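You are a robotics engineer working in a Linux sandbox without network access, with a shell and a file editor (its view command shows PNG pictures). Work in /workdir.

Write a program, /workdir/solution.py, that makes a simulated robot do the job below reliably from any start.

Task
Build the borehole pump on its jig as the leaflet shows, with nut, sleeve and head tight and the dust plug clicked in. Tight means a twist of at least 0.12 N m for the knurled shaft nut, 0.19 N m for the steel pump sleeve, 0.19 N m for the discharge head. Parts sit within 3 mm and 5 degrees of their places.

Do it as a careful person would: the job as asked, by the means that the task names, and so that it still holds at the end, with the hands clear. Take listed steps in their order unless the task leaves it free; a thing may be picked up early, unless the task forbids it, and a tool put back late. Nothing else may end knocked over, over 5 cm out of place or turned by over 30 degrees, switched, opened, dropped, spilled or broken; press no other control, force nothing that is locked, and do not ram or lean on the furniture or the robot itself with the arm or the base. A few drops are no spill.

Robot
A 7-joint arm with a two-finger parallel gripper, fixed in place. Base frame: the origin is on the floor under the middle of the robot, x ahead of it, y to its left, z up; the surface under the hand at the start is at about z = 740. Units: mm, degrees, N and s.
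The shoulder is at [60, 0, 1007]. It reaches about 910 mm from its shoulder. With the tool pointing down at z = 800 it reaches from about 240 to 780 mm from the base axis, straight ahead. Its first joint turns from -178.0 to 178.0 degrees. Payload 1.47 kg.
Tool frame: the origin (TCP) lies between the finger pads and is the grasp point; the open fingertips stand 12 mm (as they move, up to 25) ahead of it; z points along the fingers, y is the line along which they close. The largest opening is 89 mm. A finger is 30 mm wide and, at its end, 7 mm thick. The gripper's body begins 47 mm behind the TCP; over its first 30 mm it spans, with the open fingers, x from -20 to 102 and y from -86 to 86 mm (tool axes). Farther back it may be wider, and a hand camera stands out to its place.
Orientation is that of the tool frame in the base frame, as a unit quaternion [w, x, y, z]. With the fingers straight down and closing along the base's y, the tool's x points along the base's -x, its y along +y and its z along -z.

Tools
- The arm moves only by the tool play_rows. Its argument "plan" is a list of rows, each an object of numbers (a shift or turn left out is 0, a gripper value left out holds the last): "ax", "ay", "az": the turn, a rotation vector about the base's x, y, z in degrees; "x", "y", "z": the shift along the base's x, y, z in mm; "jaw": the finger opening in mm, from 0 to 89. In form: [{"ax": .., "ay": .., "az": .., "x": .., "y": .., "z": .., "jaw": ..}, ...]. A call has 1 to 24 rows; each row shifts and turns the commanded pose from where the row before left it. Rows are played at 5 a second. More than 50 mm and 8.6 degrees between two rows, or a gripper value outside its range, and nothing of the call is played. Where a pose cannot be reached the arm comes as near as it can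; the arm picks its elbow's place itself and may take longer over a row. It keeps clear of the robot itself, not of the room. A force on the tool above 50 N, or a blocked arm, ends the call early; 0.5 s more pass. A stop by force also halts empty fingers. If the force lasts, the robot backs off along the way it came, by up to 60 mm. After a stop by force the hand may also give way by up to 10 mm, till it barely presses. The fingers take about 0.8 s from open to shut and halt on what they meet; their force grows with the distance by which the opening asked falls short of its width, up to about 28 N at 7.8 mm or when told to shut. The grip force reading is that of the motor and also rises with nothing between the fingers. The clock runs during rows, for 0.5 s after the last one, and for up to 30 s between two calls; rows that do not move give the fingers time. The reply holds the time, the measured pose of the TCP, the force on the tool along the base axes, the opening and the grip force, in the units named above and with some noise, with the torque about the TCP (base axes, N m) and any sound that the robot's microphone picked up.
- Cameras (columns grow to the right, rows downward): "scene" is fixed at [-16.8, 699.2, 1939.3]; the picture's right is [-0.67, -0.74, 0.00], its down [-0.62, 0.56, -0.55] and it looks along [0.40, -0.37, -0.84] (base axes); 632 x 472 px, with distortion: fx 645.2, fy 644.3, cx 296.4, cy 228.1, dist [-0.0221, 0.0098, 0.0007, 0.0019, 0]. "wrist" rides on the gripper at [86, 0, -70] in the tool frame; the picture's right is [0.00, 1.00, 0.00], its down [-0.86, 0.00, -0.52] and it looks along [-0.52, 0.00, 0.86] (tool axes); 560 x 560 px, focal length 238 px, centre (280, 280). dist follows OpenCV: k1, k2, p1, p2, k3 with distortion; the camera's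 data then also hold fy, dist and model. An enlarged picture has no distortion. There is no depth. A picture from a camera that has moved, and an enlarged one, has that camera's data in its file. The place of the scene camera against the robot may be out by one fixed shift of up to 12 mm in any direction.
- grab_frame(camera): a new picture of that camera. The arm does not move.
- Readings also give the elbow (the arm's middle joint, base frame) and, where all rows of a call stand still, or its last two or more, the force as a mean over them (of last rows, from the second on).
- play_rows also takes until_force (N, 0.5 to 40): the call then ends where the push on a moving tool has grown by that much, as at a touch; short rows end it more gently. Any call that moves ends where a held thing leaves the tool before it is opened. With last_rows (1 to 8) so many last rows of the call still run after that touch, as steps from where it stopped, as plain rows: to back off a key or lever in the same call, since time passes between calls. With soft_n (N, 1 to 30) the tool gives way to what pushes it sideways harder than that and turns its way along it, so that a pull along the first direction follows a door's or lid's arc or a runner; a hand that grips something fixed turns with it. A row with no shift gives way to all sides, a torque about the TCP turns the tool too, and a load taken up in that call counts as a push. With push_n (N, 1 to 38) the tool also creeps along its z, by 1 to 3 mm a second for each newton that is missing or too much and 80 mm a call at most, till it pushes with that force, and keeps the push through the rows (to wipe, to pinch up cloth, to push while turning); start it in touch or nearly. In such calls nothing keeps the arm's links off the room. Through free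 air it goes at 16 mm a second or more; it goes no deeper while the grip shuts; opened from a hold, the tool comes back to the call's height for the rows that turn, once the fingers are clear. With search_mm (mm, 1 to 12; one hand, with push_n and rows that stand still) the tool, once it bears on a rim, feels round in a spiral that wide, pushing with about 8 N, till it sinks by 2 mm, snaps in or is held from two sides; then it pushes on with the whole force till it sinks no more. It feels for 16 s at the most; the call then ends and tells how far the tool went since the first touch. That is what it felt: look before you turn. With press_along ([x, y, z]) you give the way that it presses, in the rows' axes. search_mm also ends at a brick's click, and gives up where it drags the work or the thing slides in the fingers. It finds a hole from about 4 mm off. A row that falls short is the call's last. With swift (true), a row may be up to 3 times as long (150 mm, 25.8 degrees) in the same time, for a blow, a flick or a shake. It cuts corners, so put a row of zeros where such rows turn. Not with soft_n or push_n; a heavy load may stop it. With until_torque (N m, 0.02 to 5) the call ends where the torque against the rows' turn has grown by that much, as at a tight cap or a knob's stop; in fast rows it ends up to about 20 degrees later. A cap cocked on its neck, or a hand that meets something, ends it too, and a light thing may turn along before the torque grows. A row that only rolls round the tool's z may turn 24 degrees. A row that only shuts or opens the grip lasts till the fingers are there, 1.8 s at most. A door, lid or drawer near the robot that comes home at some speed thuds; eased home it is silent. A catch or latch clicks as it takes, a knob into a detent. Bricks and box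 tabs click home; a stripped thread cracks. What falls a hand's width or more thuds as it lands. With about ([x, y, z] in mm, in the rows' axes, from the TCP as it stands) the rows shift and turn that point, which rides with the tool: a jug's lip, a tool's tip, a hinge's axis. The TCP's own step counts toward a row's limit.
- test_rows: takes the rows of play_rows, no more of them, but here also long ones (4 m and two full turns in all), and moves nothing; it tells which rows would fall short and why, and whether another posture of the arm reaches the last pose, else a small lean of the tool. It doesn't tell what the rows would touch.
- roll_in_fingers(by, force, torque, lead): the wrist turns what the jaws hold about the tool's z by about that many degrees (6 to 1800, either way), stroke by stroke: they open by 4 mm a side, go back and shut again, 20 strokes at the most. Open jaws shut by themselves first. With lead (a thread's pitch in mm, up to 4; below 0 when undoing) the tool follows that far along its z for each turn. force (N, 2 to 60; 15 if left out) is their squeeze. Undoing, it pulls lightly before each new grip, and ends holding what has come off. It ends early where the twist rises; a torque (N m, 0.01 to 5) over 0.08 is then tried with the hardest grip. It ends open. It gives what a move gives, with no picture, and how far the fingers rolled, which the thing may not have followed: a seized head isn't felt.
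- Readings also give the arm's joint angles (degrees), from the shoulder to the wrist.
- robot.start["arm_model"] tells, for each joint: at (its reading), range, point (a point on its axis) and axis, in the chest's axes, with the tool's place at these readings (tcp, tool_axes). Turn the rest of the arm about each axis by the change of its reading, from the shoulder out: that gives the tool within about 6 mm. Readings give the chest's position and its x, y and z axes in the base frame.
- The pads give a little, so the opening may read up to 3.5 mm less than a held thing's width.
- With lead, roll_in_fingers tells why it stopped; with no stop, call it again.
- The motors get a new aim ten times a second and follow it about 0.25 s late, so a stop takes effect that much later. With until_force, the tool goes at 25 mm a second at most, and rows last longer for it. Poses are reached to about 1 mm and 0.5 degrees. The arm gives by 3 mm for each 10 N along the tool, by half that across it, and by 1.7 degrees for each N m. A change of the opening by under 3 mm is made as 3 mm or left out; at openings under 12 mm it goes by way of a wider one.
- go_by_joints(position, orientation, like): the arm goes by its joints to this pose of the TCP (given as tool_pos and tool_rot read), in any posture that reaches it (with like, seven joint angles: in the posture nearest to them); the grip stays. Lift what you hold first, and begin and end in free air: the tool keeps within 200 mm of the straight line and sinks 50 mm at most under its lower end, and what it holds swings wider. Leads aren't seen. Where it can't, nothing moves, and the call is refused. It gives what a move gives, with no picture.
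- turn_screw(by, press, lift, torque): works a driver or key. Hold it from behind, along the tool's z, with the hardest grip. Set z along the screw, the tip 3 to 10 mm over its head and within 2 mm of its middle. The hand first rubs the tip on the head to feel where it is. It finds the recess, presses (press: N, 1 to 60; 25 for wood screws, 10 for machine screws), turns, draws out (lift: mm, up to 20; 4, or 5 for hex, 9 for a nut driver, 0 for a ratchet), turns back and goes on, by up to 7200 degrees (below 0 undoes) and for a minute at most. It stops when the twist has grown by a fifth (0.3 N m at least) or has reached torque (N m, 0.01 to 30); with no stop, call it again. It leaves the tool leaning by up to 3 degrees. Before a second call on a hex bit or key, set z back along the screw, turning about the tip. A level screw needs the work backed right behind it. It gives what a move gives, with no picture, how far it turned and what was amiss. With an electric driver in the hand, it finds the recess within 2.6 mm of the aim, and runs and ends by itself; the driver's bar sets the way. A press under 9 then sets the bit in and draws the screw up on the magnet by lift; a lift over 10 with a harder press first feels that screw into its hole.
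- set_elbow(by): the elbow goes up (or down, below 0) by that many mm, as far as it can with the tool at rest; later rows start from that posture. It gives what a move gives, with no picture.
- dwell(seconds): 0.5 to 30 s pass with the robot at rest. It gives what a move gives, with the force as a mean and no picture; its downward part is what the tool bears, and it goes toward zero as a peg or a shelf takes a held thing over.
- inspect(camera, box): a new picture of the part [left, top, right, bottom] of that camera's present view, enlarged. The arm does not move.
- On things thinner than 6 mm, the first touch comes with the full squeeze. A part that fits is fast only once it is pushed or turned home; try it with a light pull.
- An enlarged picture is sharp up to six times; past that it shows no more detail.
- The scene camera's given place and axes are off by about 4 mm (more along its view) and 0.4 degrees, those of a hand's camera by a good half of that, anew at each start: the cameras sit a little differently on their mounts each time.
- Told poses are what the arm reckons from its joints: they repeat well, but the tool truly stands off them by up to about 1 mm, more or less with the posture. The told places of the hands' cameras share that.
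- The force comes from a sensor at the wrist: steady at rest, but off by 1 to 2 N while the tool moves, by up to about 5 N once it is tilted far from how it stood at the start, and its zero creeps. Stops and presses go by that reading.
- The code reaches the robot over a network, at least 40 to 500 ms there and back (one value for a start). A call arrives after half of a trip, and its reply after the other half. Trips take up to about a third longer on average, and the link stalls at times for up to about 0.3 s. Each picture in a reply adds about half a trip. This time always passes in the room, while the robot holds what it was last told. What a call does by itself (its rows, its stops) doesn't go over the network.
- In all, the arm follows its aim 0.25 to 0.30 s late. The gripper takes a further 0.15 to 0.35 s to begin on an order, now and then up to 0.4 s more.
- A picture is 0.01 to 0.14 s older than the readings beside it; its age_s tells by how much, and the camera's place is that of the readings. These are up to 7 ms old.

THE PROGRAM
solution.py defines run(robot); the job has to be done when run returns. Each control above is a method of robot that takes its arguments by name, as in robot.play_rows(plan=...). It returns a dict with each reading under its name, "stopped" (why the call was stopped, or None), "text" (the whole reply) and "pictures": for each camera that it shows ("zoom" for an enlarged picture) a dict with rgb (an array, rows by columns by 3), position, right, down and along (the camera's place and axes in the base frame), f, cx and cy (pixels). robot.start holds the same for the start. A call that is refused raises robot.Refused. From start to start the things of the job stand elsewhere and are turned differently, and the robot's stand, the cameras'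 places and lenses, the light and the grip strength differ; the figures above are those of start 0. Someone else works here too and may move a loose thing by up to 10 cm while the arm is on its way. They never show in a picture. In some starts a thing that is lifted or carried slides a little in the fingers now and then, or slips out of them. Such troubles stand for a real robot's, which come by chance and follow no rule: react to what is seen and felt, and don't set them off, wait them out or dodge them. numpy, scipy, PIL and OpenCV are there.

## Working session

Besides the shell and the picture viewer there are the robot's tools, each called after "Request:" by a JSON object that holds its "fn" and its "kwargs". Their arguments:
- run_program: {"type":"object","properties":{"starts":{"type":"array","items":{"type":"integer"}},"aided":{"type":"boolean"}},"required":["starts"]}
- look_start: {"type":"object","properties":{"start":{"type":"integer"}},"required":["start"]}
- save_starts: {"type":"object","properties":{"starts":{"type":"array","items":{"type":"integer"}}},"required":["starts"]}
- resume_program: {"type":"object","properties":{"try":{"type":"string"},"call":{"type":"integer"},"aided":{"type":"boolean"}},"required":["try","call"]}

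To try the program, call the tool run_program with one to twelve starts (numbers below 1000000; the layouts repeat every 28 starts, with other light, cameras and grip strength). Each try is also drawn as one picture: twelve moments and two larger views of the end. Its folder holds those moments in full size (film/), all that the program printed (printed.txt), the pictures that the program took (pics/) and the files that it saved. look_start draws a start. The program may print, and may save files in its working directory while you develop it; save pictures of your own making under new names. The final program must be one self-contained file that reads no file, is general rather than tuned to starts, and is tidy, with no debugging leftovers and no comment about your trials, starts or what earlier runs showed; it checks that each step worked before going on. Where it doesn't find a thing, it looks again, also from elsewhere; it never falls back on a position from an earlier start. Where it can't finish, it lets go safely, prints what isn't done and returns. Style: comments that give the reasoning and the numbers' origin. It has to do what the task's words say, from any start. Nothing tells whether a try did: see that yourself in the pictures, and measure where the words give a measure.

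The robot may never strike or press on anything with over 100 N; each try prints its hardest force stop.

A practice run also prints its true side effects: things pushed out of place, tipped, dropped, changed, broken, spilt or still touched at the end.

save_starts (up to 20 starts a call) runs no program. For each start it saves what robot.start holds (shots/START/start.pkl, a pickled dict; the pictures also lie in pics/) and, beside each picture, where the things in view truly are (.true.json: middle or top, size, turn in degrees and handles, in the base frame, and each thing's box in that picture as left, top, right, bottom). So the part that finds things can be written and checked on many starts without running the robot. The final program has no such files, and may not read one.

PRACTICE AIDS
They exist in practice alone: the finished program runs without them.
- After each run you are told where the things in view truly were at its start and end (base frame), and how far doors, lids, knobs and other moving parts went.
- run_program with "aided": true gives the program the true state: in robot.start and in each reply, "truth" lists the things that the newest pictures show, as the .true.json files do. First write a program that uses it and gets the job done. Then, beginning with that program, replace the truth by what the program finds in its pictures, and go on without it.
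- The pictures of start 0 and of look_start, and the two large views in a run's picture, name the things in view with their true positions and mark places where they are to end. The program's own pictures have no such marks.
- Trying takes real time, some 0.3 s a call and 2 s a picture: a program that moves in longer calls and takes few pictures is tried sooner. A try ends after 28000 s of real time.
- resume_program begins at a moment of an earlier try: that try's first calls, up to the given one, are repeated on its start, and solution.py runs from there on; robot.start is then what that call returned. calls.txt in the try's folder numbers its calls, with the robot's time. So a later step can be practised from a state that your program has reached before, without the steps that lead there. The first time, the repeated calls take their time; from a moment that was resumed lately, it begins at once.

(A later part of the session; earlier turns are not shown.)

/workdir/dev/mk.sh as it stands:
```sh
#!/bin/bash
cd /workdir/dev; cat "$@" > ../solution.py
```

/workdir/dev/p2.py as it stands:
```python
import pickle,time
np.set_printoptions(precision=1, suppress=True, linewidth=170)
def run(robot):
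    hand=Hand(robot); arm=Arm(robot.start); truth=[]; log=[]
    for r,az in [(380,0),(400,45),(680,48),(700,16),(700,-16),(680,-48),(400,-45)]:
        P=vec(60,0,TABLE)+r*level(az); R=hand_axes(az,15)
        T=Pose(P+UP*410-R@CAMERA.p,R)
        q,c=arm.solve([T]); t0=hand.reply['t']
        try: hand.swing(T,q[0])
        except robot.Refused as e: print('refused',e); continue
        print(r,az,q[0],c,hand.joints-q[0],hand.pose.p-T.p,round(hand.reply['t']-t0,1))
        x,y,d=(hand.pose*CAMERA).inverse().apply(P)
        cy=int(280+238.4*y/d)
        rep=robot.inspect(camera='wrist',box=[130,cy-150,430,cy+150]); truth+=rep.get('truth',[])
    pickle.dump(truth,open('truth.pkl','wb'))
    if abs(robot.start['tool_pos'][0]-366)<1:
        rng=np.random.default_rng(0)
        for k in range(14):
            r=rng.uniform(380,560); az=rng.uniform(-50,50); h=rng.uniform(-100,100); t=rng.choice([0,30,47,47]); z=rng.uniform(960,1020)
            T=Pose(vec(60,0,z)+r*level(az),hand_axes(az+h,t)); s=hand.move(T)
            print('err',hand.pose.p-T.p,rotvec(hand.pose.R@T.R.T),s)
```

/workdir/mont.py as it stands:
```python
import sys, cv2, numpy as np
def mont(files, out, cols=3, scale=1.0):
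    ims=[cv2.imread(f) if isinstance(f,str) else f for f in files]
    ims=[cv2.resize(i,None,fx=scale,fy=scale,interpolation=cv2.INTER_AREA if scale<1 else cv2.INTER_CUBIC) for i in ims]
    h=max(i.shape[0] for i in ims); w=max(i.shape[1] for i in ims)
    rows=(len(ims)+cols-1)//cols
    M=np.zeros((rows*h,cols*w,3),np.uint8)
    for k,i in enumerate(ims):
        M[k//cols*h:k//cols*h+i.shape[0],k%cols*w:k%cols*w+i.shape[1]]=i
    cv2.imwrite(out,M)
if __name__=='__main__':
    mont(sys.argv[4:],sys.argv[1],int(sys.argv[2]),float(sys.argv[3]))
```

Request:
{"fn": "run_program", "kwargs": {"starts": [2,28,29,31,32,33], "aided": true}}

```text
start 2: the program ran to its end; ended at 65 s after 28 calls; force stops 0; side effects: none; picture: runs/011_start2/film.png
truly, at the start (base frame, mm): suction screen middle [436.0, -210.0, 749.0], turned -39.0 degrees; stage bowl middle [517.0, -71.0, 749.0], turned 144.0 degrees; stage impeller middle [753.0, 9.0, 752.0], turned 134.0 degrees; stage diffuser middle [603.0, 213.0, 747.0], turned 169.0 degrees; stage bowl middle [477.0, 23.0, 749.0], turned -27.0 degrees; stage impeller middle [572.0, 308.0, 752.0], turned -68.0 degrees; stage diffuser middle [618.0, 53.0, 747.0], turned 101.0 degrees; stage bowl middle [450.0, 443.0, 749.0], turned -63.0 degrees; stage impeller middle [365.0, 214.0, 752.0], turned 125.0 degrees; stage diffuser middle [757.0, 117.0, 747.0], turned -96.0 degrees; stage bowl middle [442.0, 119.0, 749.0], turned 103.0 degrees; stage impeller middle [457.0, 348.0, 752.0], turned 135.0 degrees; stage diffuser middle [685.0, 357.0, 747.0], turned 169.0 degrees; valve seat middle [599.0, -410.0, 755.0], turned 133.0 degrees; valve poppet middle [712.0, -398.0, 752.0], turned -169.0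 degrees; knurled shaft nut middle [592.0, -188.0, 746.0], turned -10.0 degrees
truly, at the end (base frame, mm): suction screen middle [436.0, -210.0, 749.0], turned -39.0 degrees; stage bowl middle [517.0, -71.0, 749.0], turned 144.0 degrees; stage impeller middle [753.0, 9.0, 752.0], turned 134.0 degrees; stage bowl middle [477.0, 23.0, 749.0], turned -27.0 degrees; stage diffuser middle [618.0, 53.0, 747.0], turned 101.0 degrees; stage bowl middle [450.0, 443.0, 749.0], turned -63.0 degrees; stage impeller middle [365.0, 214.0, 752.0], turned 125.0 degrees; stage diffuser middle [757.0, 117.0, 747.0], turned -96.0 degrees; stage bowl middle [442.0, 119.0, 749.0], turned 103.0 degrees; stage impeller middle [457.0, 348.0, 752.0], turned 135.0 degrees; stage diffuser middle [685.0, 357.0, 747.0], turned 169.0 degrees; valve seat middle [599.0, -410.0, 755.0], turned 133.0 degrees; valve poppet middle [712.0, -398.0, 752.0], turned -169.0 degrees; knurled shaft nut middle [592.0, -188.0, 746.0], turned -10.0 degrees; steel pump sleeve middle [710.0, -227.0, 770.0], turned -160.0 degrees; discharge head middle [486.0, -325.0, 759.0], turned -150.0 degrees
380 0 [  0.  -45.5   0.  143.5   0.   67.    0. ] [1.8] [-0.1  0.   0.1  0.1 -0.  -0.1  0.1] [ 0.4  0.1 -0.5] 3.9
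400 45 [ 45.  -41.1   0.  141.1   0.   65.    0. ] [1.6] [-1.1 -0.1  0.9  0.2  0.7 -0.1 -0.8] [-0.5  0.1  0.1] 2.1
680 48 [48.  15.   0.  87.3 -0.  62.7  0. ] [0.1] [-3.8  0.1  4.4 -0.  -1.3 -0.1  0.9] [-0.1  0.3 -0.3] 2.5
700 16 [16.  19.4  0.  81.3 -0.  64.4  0. ] [0.1] [-0.1  0.2 -0.  -0.4  0.1  0.3 -0.3] [ 0.2 -0.9 -0.3] 1.8
700 -16 [-16.   19.4   0.   81.3   0.   64.4  -0. ] [0.1] [ 0.5  0.  -0.8  0.   0.6 -0.1 -0.5] [-0.1 -1.1  0.3] 1.9
680 -48 [-48.   15.   -0.   87.3   0.   62.7  -0. ] [0.1] [ 0.2  0.  -0.3  0.1 -0.  -0.1  0.1] [-0.8 -0.4  0.2] 2.0
400 -45 [-45.  -41.1  -0.  141.1   0.   65.   -0. ] [1.6] [ 0.2 -0.4 -0.1  0.5 -0.1 -0.4  0.4] [-0.2  0.6 -0.6] 2.4
err [-0.1  0.3 -0.5] [-0.2  0.3 -0.1] None
err [0.2 0.6 0.3] [-0.3  0.1  0.2] None
err [ 0.3  0.1 -0. ] [ 0.2 -0.2 -0.1] None
err [-0.1 -0.1  0.5] [-0.2 -0.3  0.1] None
err [-0.4 -0.  -0. ] [-0.3 -0.1 -0.1] None
err [ 0.   0.3 -0.1] [-0.2 -0.1  0.2] None
err [ 0.4  0.1 -0.1] [0.1 0.2 0.1] None
err [-0.8 -0.1  0.5] [ 0.1 -0.  -0.2] None
err [-0.  -0.1  0.3] [0.  0.1 0.1] None
err [ 0.4 -0.7 -0.3] [-0.  -0.4 -0. ] None
err [ 0.2 -0.6  0.6] [ 0.1 -0.   0. ] None
err [-0.2  0.2 -0.3] [-0.   0.1 -0.1] None
err [-0.3 -0.1 -0.3] [-0.1 -0.1  0.2] None
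err [-1.1 -0.  -0.9] [ 0.   0.1 -0.2] None

start 28: the program ran to its end; ended at 14 s after 14 calls; force stops 0; side effects: none; picture: runs/011_start28/film.png
truly, at the start (base frame, mm): suction screen middle [641.0, -86.0, 749.0], turned 12.0 degrees; stage bowl middle [539.0, 143.0, 749.0], turned 110.0 degrees; stage impeller middle [651.0, 136.0, 752.0], turned 145.0 degrees; stage diffuser middle [536.0, 293.0, 747.0], turned -172.0 degrees; stage bowl middle [679.0, 2.0, 749.0], turned 63.0 degrees; stage impeller middle [397.0, 104.0, 752.0], turned 120.0 degrees; stage diffuser middle [508.0, -16.0, 747.0], turned 105.0 degrees; stage bowl middle [741.0, 195.0, 749.0], turned 15.0 degrees; stage impeller middle [615.0, 410.0, 752.0], turned 96.0 degrees; stage diffuser middle [628.0, 321.0, 747.0], turned -120.0 degrees; stage bowl middle [338.0, 415.0, 749.0], turned -48.0 degrees; stage impeller middle [473.0, 456.0, 752.0], turned 129.0 degrees; stage diffuser middle [724.0, 461.0, 747.0], turned 170.0 degrees; valve seat middle [456.0, -270.0, 755.0], turned -155.0 degrees; valve poppet middle [751.0, 51.0, 752.0], turned 150.0 degrees; knurled shaft nut middle [674.0, -247.0, 746.0], turned -115.0 degrees
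truly, at the end (base frame, mm): suction screen middle [641.0, -86.0, 749.0], turned 12.0 degrees; stage bowl middle [539.0, 143.0, 749.0], turned 110.0 degrees; stage impeller middle [651.0, 136.0, 752.0], turned 145.0 degrees; stage diffuser middle [536.0, 293.0, 747.0], turned -172.0 degrees; stage bowl middle [679.0, 2.0, 749.0], turned 63.0 degrees; stage impeller middle [397.0, 104.0, 752.0], turned 120.0 degrees; stage diffuser middle [508.0, -16.0, 747.0], turned 105.0 degrees; stage bowl middle [741.0, 195.0, 749.0], turned 15.0 degrees; stage impeller middle [615.0, 410.0, 752.0], turned 96.0 degrees; stage diffuser middle [628.0, 321.0, 747.0], turned -120.0 degrees; stage bowl middle [338.0, 415.0, 749.0], turned -48.0 degrees; stage impeller middle [473.0, 456.0, 752.0], turned 129.0 degrees; stage diffuser middle [724.0, 461.0, 747.0], turned 170.0 degrees; valve seat middle [456.0, -270.0, 755.0], turned -155.0 degrees; valve poppet middle [751.0, 51.0, 752.0], turned 150.0 degrees; knurled shaft nut middle [674.0, -247.0, 746.0], turned -115.0 degrees
380 0 [  0.  -45.5  -0.  143.5  -0.   67.    0. ] [1.8] [-0.5  0.1  0.4 -0.1  0.3  0.1 -0.2] [-0.   0.1 -0.5] 3.3
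400 45 [ 45.  -41.1  -0.  141.2  -0.   65.    0. ] [1.6] [-1.1  0.   1.2 -0.1  0.5 -0.1 -0.2] [-0.6  0.9  0.4] 1.7
680 48 [48.  15.   0.  87.3 -0.  62.7  0. ] [0.1] [-3.7  0.2  4.4 -0.1 -1.5  0.   1.1] [ 0.3  0.8 -0.1] 2.1
700 16 [16.  19.4 -0.  81.3 -0.  64.4  0. ] [0.1] [-0.3  0.1  0.3 -0.2 -0.1  0.1  0.3] [ 0.4 -0.8 -0.6] 1.5
700 -16 [-16.   19.4  -0.   81.3  -0.   64.4  -0. ] [0.1] [ 0.6  0.  -0.9 -0.2  0.4  0.1 -0.5] [-0.6 -1.3  0.3] 1.6
680 -48 [-48.   15.   -0.   87.3  -0.   62.7  -0. ] [0.1] [ 0.1 -0.2 -0.3  0.5  0.3 -0.3 -0.2] [-1.  -0.2 -0.5] 1.6
400 -45 [-45.  -41.1  -0.  141.2  -0.   65.   -0. ] [1.6] [ 0.3 -0.3 -0.2  0.2 -0.2 -0.3  0. ] [-0.1  0.1  0.6] 1.9

start 29: the program ran to its end; ended at 21 s after 14 calls; force stops 0; side effects: none; picture: runs/011_start29/film.png
truly, at the start (base frame, mm): suction screen middle [870.0, -152.0, 749.0], turned -10.0 degrees; stage bowl middle [494.0, 46.0, 749.0], turned 113.0 degrees; stage impeller middle [607.0, 304.0, 752.0], turned -60.0 degrees; stage diffuser middle [712.0, 42.0, 747.0], turned -23.0 degrees; stage bowl middle [746.0, 125.0, 749.0], turned -178.0 degrees; stage impeller middle [499.0, 325.0, 752.0], turned 25.0 degrees; stage diffuser middle [416.0, 296.0, 747.0], turned 69.0 degrees; stage bowl middle [763.0, 491.0, 749.0], turned -118.0 degrees; stage impeller middle [298.0, 403.0, 752.0], turned -46.0 degrees; stage diffuser middle [683.0, 351.0, 747.0], turned 94.0 degrees; stage bowl middle [395.0, 155.0, 749.0], turned 62.0 degrees; stage impeller middle [623.0, 223.0, 752.0], turned 23.0 degrees; stage diffuser middle [667.0, 524.0, 747.0], turned -123.0 degrees; valve seat middle [498.0, -171.0, 755.0], turned -136.0 degrees; valve poppet middle [758.0,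 -44.0, 752.0], turned -73.0 degrees; knurled shaft nut middle [539.0, 171.0, 746.0], turned 82.0 degrees
truly, at the end (base frame, mm): suction screen middle [870.0, -152.0, 749.0], turned -10.0 degrees; stage bowl middle [494.0, 46.0, 749.0], turned 113.0 degrees; stage impeller middle [607.0, 304.0, 752.0], turned -60.0 degrees; stage diffuser middle [712.0, 42.0, 747.0], turned -23.0 degrees; stage bowl middle [746.0, 125.0, 749.0], turned -178.0 degrees; stage impeller middle [499.0, 325.0, 752.0], turned 25.0 degrees; stage diffuser middle [416.0, 296.0, 747.0], turned 69.0 degrees; stage bowl middle [763.0, 491.0, 749.0], turned -118.0 degrees; stage impeller middle [298.0, 403.0, 752.0], turned -46.0 degrees; stage diffuser middle [683.0, 351.0, 747.0], turned 94.0 degrees; stage bowl middle [395.0, 155.0, 749.0], turned 62.0 degrees; stage impeller middle [623.0, 223.0, 752.0], turned 23.0 degrees; stage diffuser middle [667.0, 524.0, 747.0], turned -123.0 degrees; valve seat middle [498.0, -171.0, 755.0], turned -136.0 degrees; valve poppet middle [758.0, -44.0, 752.0], turned -73.0 degrees; knurled shaft nut middle [539.0, 171.0, 746.0], turned 82.0 degrees
380 0 [  0.  -45.5   0.  143.5   0.   67.    0. ] [1.8] [-0.1 -0.2 -0.   0.2  0.1 -0.1 -0.2] [-0.4 -0.6  0.1] 3.3
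400 45 [ 45.  -41.1   0.  141.2   0.   64.9   0. ] [1.6] [-1.2 -0.   1.1 -0.1  0.7  0.2 -0.4] [-0.3  0.1  0.2] 2.6
680 48 [48.  15.   0.  87.4 -0.  62.6  0. ] [0.1] [-4.   0.2  4.6 -0.2 -1.2  0.2  0.8] [ 0.2  0.  -0.1] 3.0
700 16 [16.  19.4  0.  81.3 -0.  64.3  0. ] [0.1] [-0.4  0.1  0.3 -0.2  0.   0.2 -0.1] [ 0.8 -2.  -0.1] 2.3
700 -16 [-16.   19.4   0.   81.3  -0.   64.3   0. ] [0.1] [ 0.6  0.  -0.9 -0.1  0.6 -0.  -0.3] [ 0.2 -0.7 -0.2] 2.3
680 -48 [-48.   15.    0.   87.4  -0.   62.6   0. ] [0.1] [-0.   0.1 -0.1 -0.2  0.3  0.1 -0.3] [ 0.9 -0.1  0.1] 3.0
400 -45 [-45.  -41.1   0.  141.2   0.   64.9   0. ] [1.6] [ 0.2  0.1 -0.1 -0.1 -0.2  0.1  0.2] [ 0.1 -0.1 -0.2] 3.5

start 31: the program ran to its end; ended at 16 s after 14 calls; force stops 0; side effects: none; picture: runs/011_start31/film.png
truly, at the start (base frame, mm): suction screen middle [501.0, 0.0, 749.0], turned -2.0 degrees; stage bowl middle [676.0, 267.0, 749.0], turned 93.0 degrees; stage impeller middle [763.0, 48.0, 752.0], turned 113.0 degrees; stage diffuser middle [673.0, 381.0, 747.0], turned -91.0 degrees; stage bowl middle [314.0, 504.0, 749.0], turned -124.0 degrees; stage impeller middle [454.0, 297.0, 752.0], turned 132.0 degrees; stage diffuser middle [488.0, 142.0, 747.0], turned 166.0 degrees; stage bowl middle [420.0, 382.0, 749.0], turned 29.0 degrees; stage impeller middle [615.0, 493.0, 752.0], turned -135.0 degrees; stage diffuser middle [585.0, 268.0, 747.0], turned -37.0 degrees; stage bowl middle [697.0, 548.0, 749.0], turned 89.0 degrees; stage impeller middle [505.0, 642.0, 752.0], turned 120.0 degrees; stage diffuser middle [593.0, 398.0, 747.0], turned 120.0 degrees; valve seat middle [610.0, -52.0, 755.0], turned -3.0 degrees; valve poppet middle [458.0, 224.0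, 752.0], turned -74.0 degrees; knurled shaft nut middle [704.0, 172.0, 746.0], turned -112.0 degrees
truly, at the end (base frame, mm): suction screen middle [501.0, 0.0, 749.0], turned -2.0 degrees; stage bowl middle [676.0, 267.0, 749.0], turned 93.0 degrees; stage impeller middle [763.0, 48.0, 752.0], turned 113.0 degrees; stage diffuser middle [673.0, 381.0, 747.0], turned -91.0 degrees; stage bowl middle [314.0, 504.0, 749.0], turned -124.0 degrees; stage impeller middle [454.0, 297.0, 752.0], turned 132.0 degrees; stage diffuser middle [488.0, 142.0, 747.0], turned 166.0 degrees; stage bowl middle [420.0, 382.0, 749.0], turned 29.0 degrees; stage impeller middle [615.0, 493.0, 752.0], turned -135.0 degrees; stage diffuser middle [585.0, 268.0, 747.0], turned -37.0 degrees; stage bowl middle [697.0, 548.0, 749.0], turned 89.0 degrees; stage impeller middle [505.0, 642.0, 752.0], turned 120.0 degrees; stage diffuser middle [593.0, 398.0, 747.0], turned 120.0 degrees; valve seat middle [610.0, -52.0, 755.0], turned -3.0 degrees; valve poppet middle [458.0, 224.0, 752.0], turned -74.0 degrees; knurled shaft nut middle [704.0, 172.0, 746.0], turned -112.0 degrees
380 0 [  0.  -45.5   0.  143.5  -0.   66.9  -0. ] [1.8] [ 0.1  0.2 -0.1 -0.2 -0.1  0.3 -0.3] [ 0.3 -0.2  0.3] 3.3
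400 45 [ 45.  -41.1   0.  141.2  -0.   64.9  -0. ] [1.6] [-1.3  0.1  1.1 -0.1  0.8  0.1 -0.7] [-0.6  0.7 -0.4] 2.1
680 48 [48.  15.   0.  87.4 -0.  62.6 -0. ] [0.1] [-4.  -0.   4.8  0.1 -1.6 -0.1  1.2] [-0.2  0.5 -0.5] 2.4
700 16 [16.  19.4  0.  81.3 -0.  64.3 -0. ] [0.1] [-0.5  0.1  0.4 -0.1 -0.2  0.1 -0.1] [ 0.5 -1.1 -0.5] 1.7
700 -16 [-16.   19.4   0.   81.3  -0.   64.3  -0. ] [0.1] [-0.2  0.2 -0.  -0.5  0.2  0.4 -0.3] [-0.1 -1.6  0.4] 1.8
680 -48 [-48.   15.    0.   87.4  -0.   62.6  -0. ] [0.1] [ 0.3 -0.3 -0.6  0.4  0.5 -0.3 -0.2] [-1.5 -0.6  0.1] 1.8
400 -45 [-45.  -41.1   0.  141.2  -0.   64.9  -0. ] [1.6] [ 0.5 -0.  -0.3 -0.1 -0.3  0.2  0.4] [-0.2  0.4 -0.2] 2.2

start 32: the program ran to its end; ended at 17 s after 14 calls; force stops 0; side effects: none; picture: runs/011_start32/film.png
truly, at the start (base frame, mm): suction screen middle [479.0, -10.0, 749.0], turned 125.0 degrees; stage bowl middle [597.0, 370.0, 749.0], turned 0.0 degrees; stage impeller middle [544.0, -153.0, 752.0], turned 56.0 degrees; stage diffuser middle [687.0, -31.0, 747.0], turned -144.0 degrees; stage bowl middle [464.0, 161.0, 749.0], turned 152.0 degrees; stage impeller middle [493.0, 408.0, 752.0], turned -101.0 degrees; stage diffuser middle [610.0, 70.0, 747.0], turned -5.0 degrees; stage bowl middle [319.0, 225.0, 749.0], turned -76.0 degrees; stage impeller middle [741.0, 87.0, 752.0], turned 16.0 degrees; stage diffuser middle [604.0, 257.0, 747.0], turned 0.0 degrees; stage bowl middle [419.0, 292.0, 749.0], turned 6.0 degrees; stage impeller middle [668.0, 181.0, 752.0], turned -118.0 degrees; stage diffuser middle [684.0, 344.0, 747.0], turned 51.0 degrees; valve seat middle [778.0, -247.0, 755.0], turned 79.0 degrees; valve poppet middle [689.0, -172.0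, 752.0], turned -144.0 degrees; knurled shaft nut middle [666.0, -464.0, 746.0], turned 129.0 degrees
truly, at the end (base frame, mm): suction screen middle [479.0, -10.0, 749.0], turned 125.0 degrees; stage bowl middle [597.0, 370.0, 749.0], turned 0.0 degrees; stage impeller middle [544.0, -153.0, 752.0], turned 56.0 degrees; stage diffuser middle [687.0, -31.0, 747.0], turned -144.0 degrees; stage bowl middle [464.0, 161.0, 749.0], turned 152.0 degrees; stage impeller middle [493.0, 408.0, 752.0], turned -101.0 degrees; stage diffuser middle [610.0, 70.0, 747.0], turned -5.0 degrees; stage bowl middle [319.0, 225.0, 749.0], turned -76.0 degrees; stage impeller middle [741.0, 87.0, 752.0], turned 16.0 degrees; stage diffuser middle [604.0, 257.0, 747.0], turned 0.0 degrees; stage bowl middle [419.0, 292.0, 749.0], turned 6.0 degrees; stage impeller middle [668.0, 181.0, 752.0], turned -118.0 degrees; stage diffuser middle [684.0, 344.0, 747.0], turned 51.0 degrees; valve seat middle [778.0, -247.0, 755.0], turned 79.0 degrees; valve poppet middle [689.0, -172.0, 752.0], turned -144.0 degrees; knurled shaft nut middle [666.0, -464.0, 746.0], turned 129.0 degrees
380 0 [ -0.  -45.5  -0.  143.5  -0.   67.   -0. ] [1.8] [-0.1  0.2 -0.1 -0.2  0.2  0.2 -0.2] [-0.1 -0.   0.1] 3.3
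400 45 [ 45.  -41.1  -0.  141.2  -0.   64.9  -0. ] [1.6] [-1.2  0.1  0.9 -0.2  0.8  0.2 -0.7] [-0.4  0.4  0.1] 2.0
680 48 [48.  15.  -0.  87.4  0.  62.6 -0. ] [0.1] [-3.9  0.3  4.5 -0.4 -1.2  0.3  0.9] [0.5 0.4 0.1] 2.2
700 16 [16.  19.4 -0.  81.3  0.  64.4 -0. ] [0.1] [ 0.1 -0.1 -0.4  0.   0.4 -0.2 -0.4] [ 0.5 -1.   0.8] 1.6
700 -16 [-16.   19.4  -0.   81.2   0.   64.4  -0. ] [0.1] [ 1.1  0.1 -1.2 -0.2  0.4  0.2  0. ] [0.3 1.  0.3] 2.4
680 -48 [-48.   15.   -0.   87.3   0.   62.7  -0. ] [0.1] [ 0.4 -0.  -0.3  0.2  0.2 -0.2  0. ] [ 1.7  1.4 -0.2] 2.4
400 -45 [-45.  -41.1  -0.  141.1  -0.   64.9  -0. ] [1.6] [ 0.5 -0.1 -0.4  0.1 -0.3 -0.1  0.1] [ 0.3 -0.4  0.7] 2.8

start 33: the program ran to its end; ended at 17 s after 14 calls; force stops 0; side effects: none; picture: runs/011_start33/film.png
truly, at the start (base frame, mm): suction screen middle [488.0, -201.0, 749.0], turned 157.0 degrees; stage bowl middle [769.0, 284.0, 749.0], turned -17.0 degrees; stage impeller middle [682.0, -16.0, 752.0], turned -4.0 degrees; stage diffuser middle [767.0, -154.0, 747.0], turned -111.0 degrees; stage bowl middle [565.0, 201.0, 749.0], turned -11.0 degrees; stage impeller middle [422.0, 59.0, 752.0], turned -10.0 degrees; stage diffuser middle [643.0, 95.0, 747.0], turned -21.0 degrees; stage bowl middle [352.0, 229.0, 749.0], turned 129.0 degrees; stage impeller middle [444.0, 149.0, 752.0], turned -122.0 degrees; stage diffuser middle [683.0, 302.0, 747.0], turned -115.0 degrees; stage bowl middle [529.0, 321.0, 749.0], turned -152.0 degrees; stage impeller middle [509.0, 413.0, 752.0], turned 147.0 degrees; stage diffuser middle [691.0, 511.0, 747.0], turned -34.0 degrees; valve seat middle [735.0, -347.0, 755.0], turned -149.0 degrees; valve poppet middle [668.0,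 -232.0, 752.0], turned -66.0 degrees; knurled shaft nut middle [601.0, -115.0, 746.0], turned 153.0 degrees
truly, at the end (base frame, mm): suction screen middle [488.0, -201.0, 749.0], turned 157.0 degrees; stage bowl middle [769.0, 284.0, 749.0], turned -17.0 degrees; stage impeller middle [682.0, -16.0, 752.0], turned -4.0 degrees; stage diffuser middle [767.0, -154.0, 747.0], turned -111.0 degrees; stage bowl middle [565.0, 201.0, 749.0], turned -11.0 degrees; stage impeller middle [422.0, 59.0, 752.0], turned -10.0 degrees; stage diffuser middle [643.0, 95.0, 747.0], turned -21.0 degrees; stage bowl middle [352.0, 229.0, 749.0], turned 129.0 degrees; stage impeller middle [444.0, 149.0, 752.0], turned -122.0 degrees; stage bowl middle [529.0, 321.0, 749.0], turned -152.0 degrees; valve seat middle [735.0, -347.0, 755.0], turned -149.0 degrees; valve poppet middle [668.0, -232.0, 752.0], turned -66.0 degrees; knurled shaft nut middle [601.0, -115.0, 746.0], turned 153.0 degrees; steel pump sleeve middle [328.0, -318.0, 770.0], turned 26.0 degrees; discharge head middle [474.0, -305.0, 759.0], turned 10.0 degrees; red dust plug middle [516.0, -28.0, 748.0], turned 25.0 degrees
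380 0 [ -0.  -45.5  -0.  143.5   0.   66.9  -0. ] [1.8] [ 0.  -0.1  0.1  0.1 -0.  -0.   0.3] [-0.1  0.5 -0.5] 3.5
400 45 [ 45.  -41.1  -0.  141.2   0.   64.9  -0. ] [1.6] [-1.1 -0.   0.9 -0.1  0.6 -0.  -0.8] [0.1 0.3 0.4] 1.8
680 48 [48.  15.  -0.  87.4  0.  62.6 -0. ] [0.1] [-3.8  0.2  4.4 -0.3 -1.4  0.2  0.8] [ 0.1  0.2 -0.4] 2.0
700 16 [16.  19.4 -0.  81.3  0.  64.3 -0. ] [0.1] [-0.1 -0.1  0.3  0.2 -0.1 -0.3  0.1] [ 0.1  1.3 -0.1] 2.4
700 -16 [-16.   19.4  -0.   81.2   0.   64.3  -0. ] [0.1] [ 0.8  0.2 -0.8 -0.4  0.2  0.4  0.1] [ 0.4  1.2 -0.4] 2.4
680 -48 [-48.   15.1  -0.   87.3   0.   62.6  -0. ] [0.1] [ 0.7 -0.1 -1.   0.2  0.4 -0.  -0.2] [-0.6 -0.2 -0.4] 1.5
400 -45 [-45.  -41.1  -0.  141.2   0.   64.9  -0. ] [1.6] [-0.6 -0.   0.4 -0.1  0.4  0.  -0.3] [ 0.3 -0.4  0.6] 2.9
```

```bash
cd /workdir; python3 mont.py /tmp/a.png 7 0.5 runs/011_start{28,29,31,32,33}/pics/*_zoom.png; sed -i 's/^        print(r,az.*$//; s/^    if abs(robot.start.*$/    if False:/' dev/p2.py; cd dev; ./mk.sh m1_base.py m2_vision.py m3_hand.py p2.py
```

```text
(no output)
```

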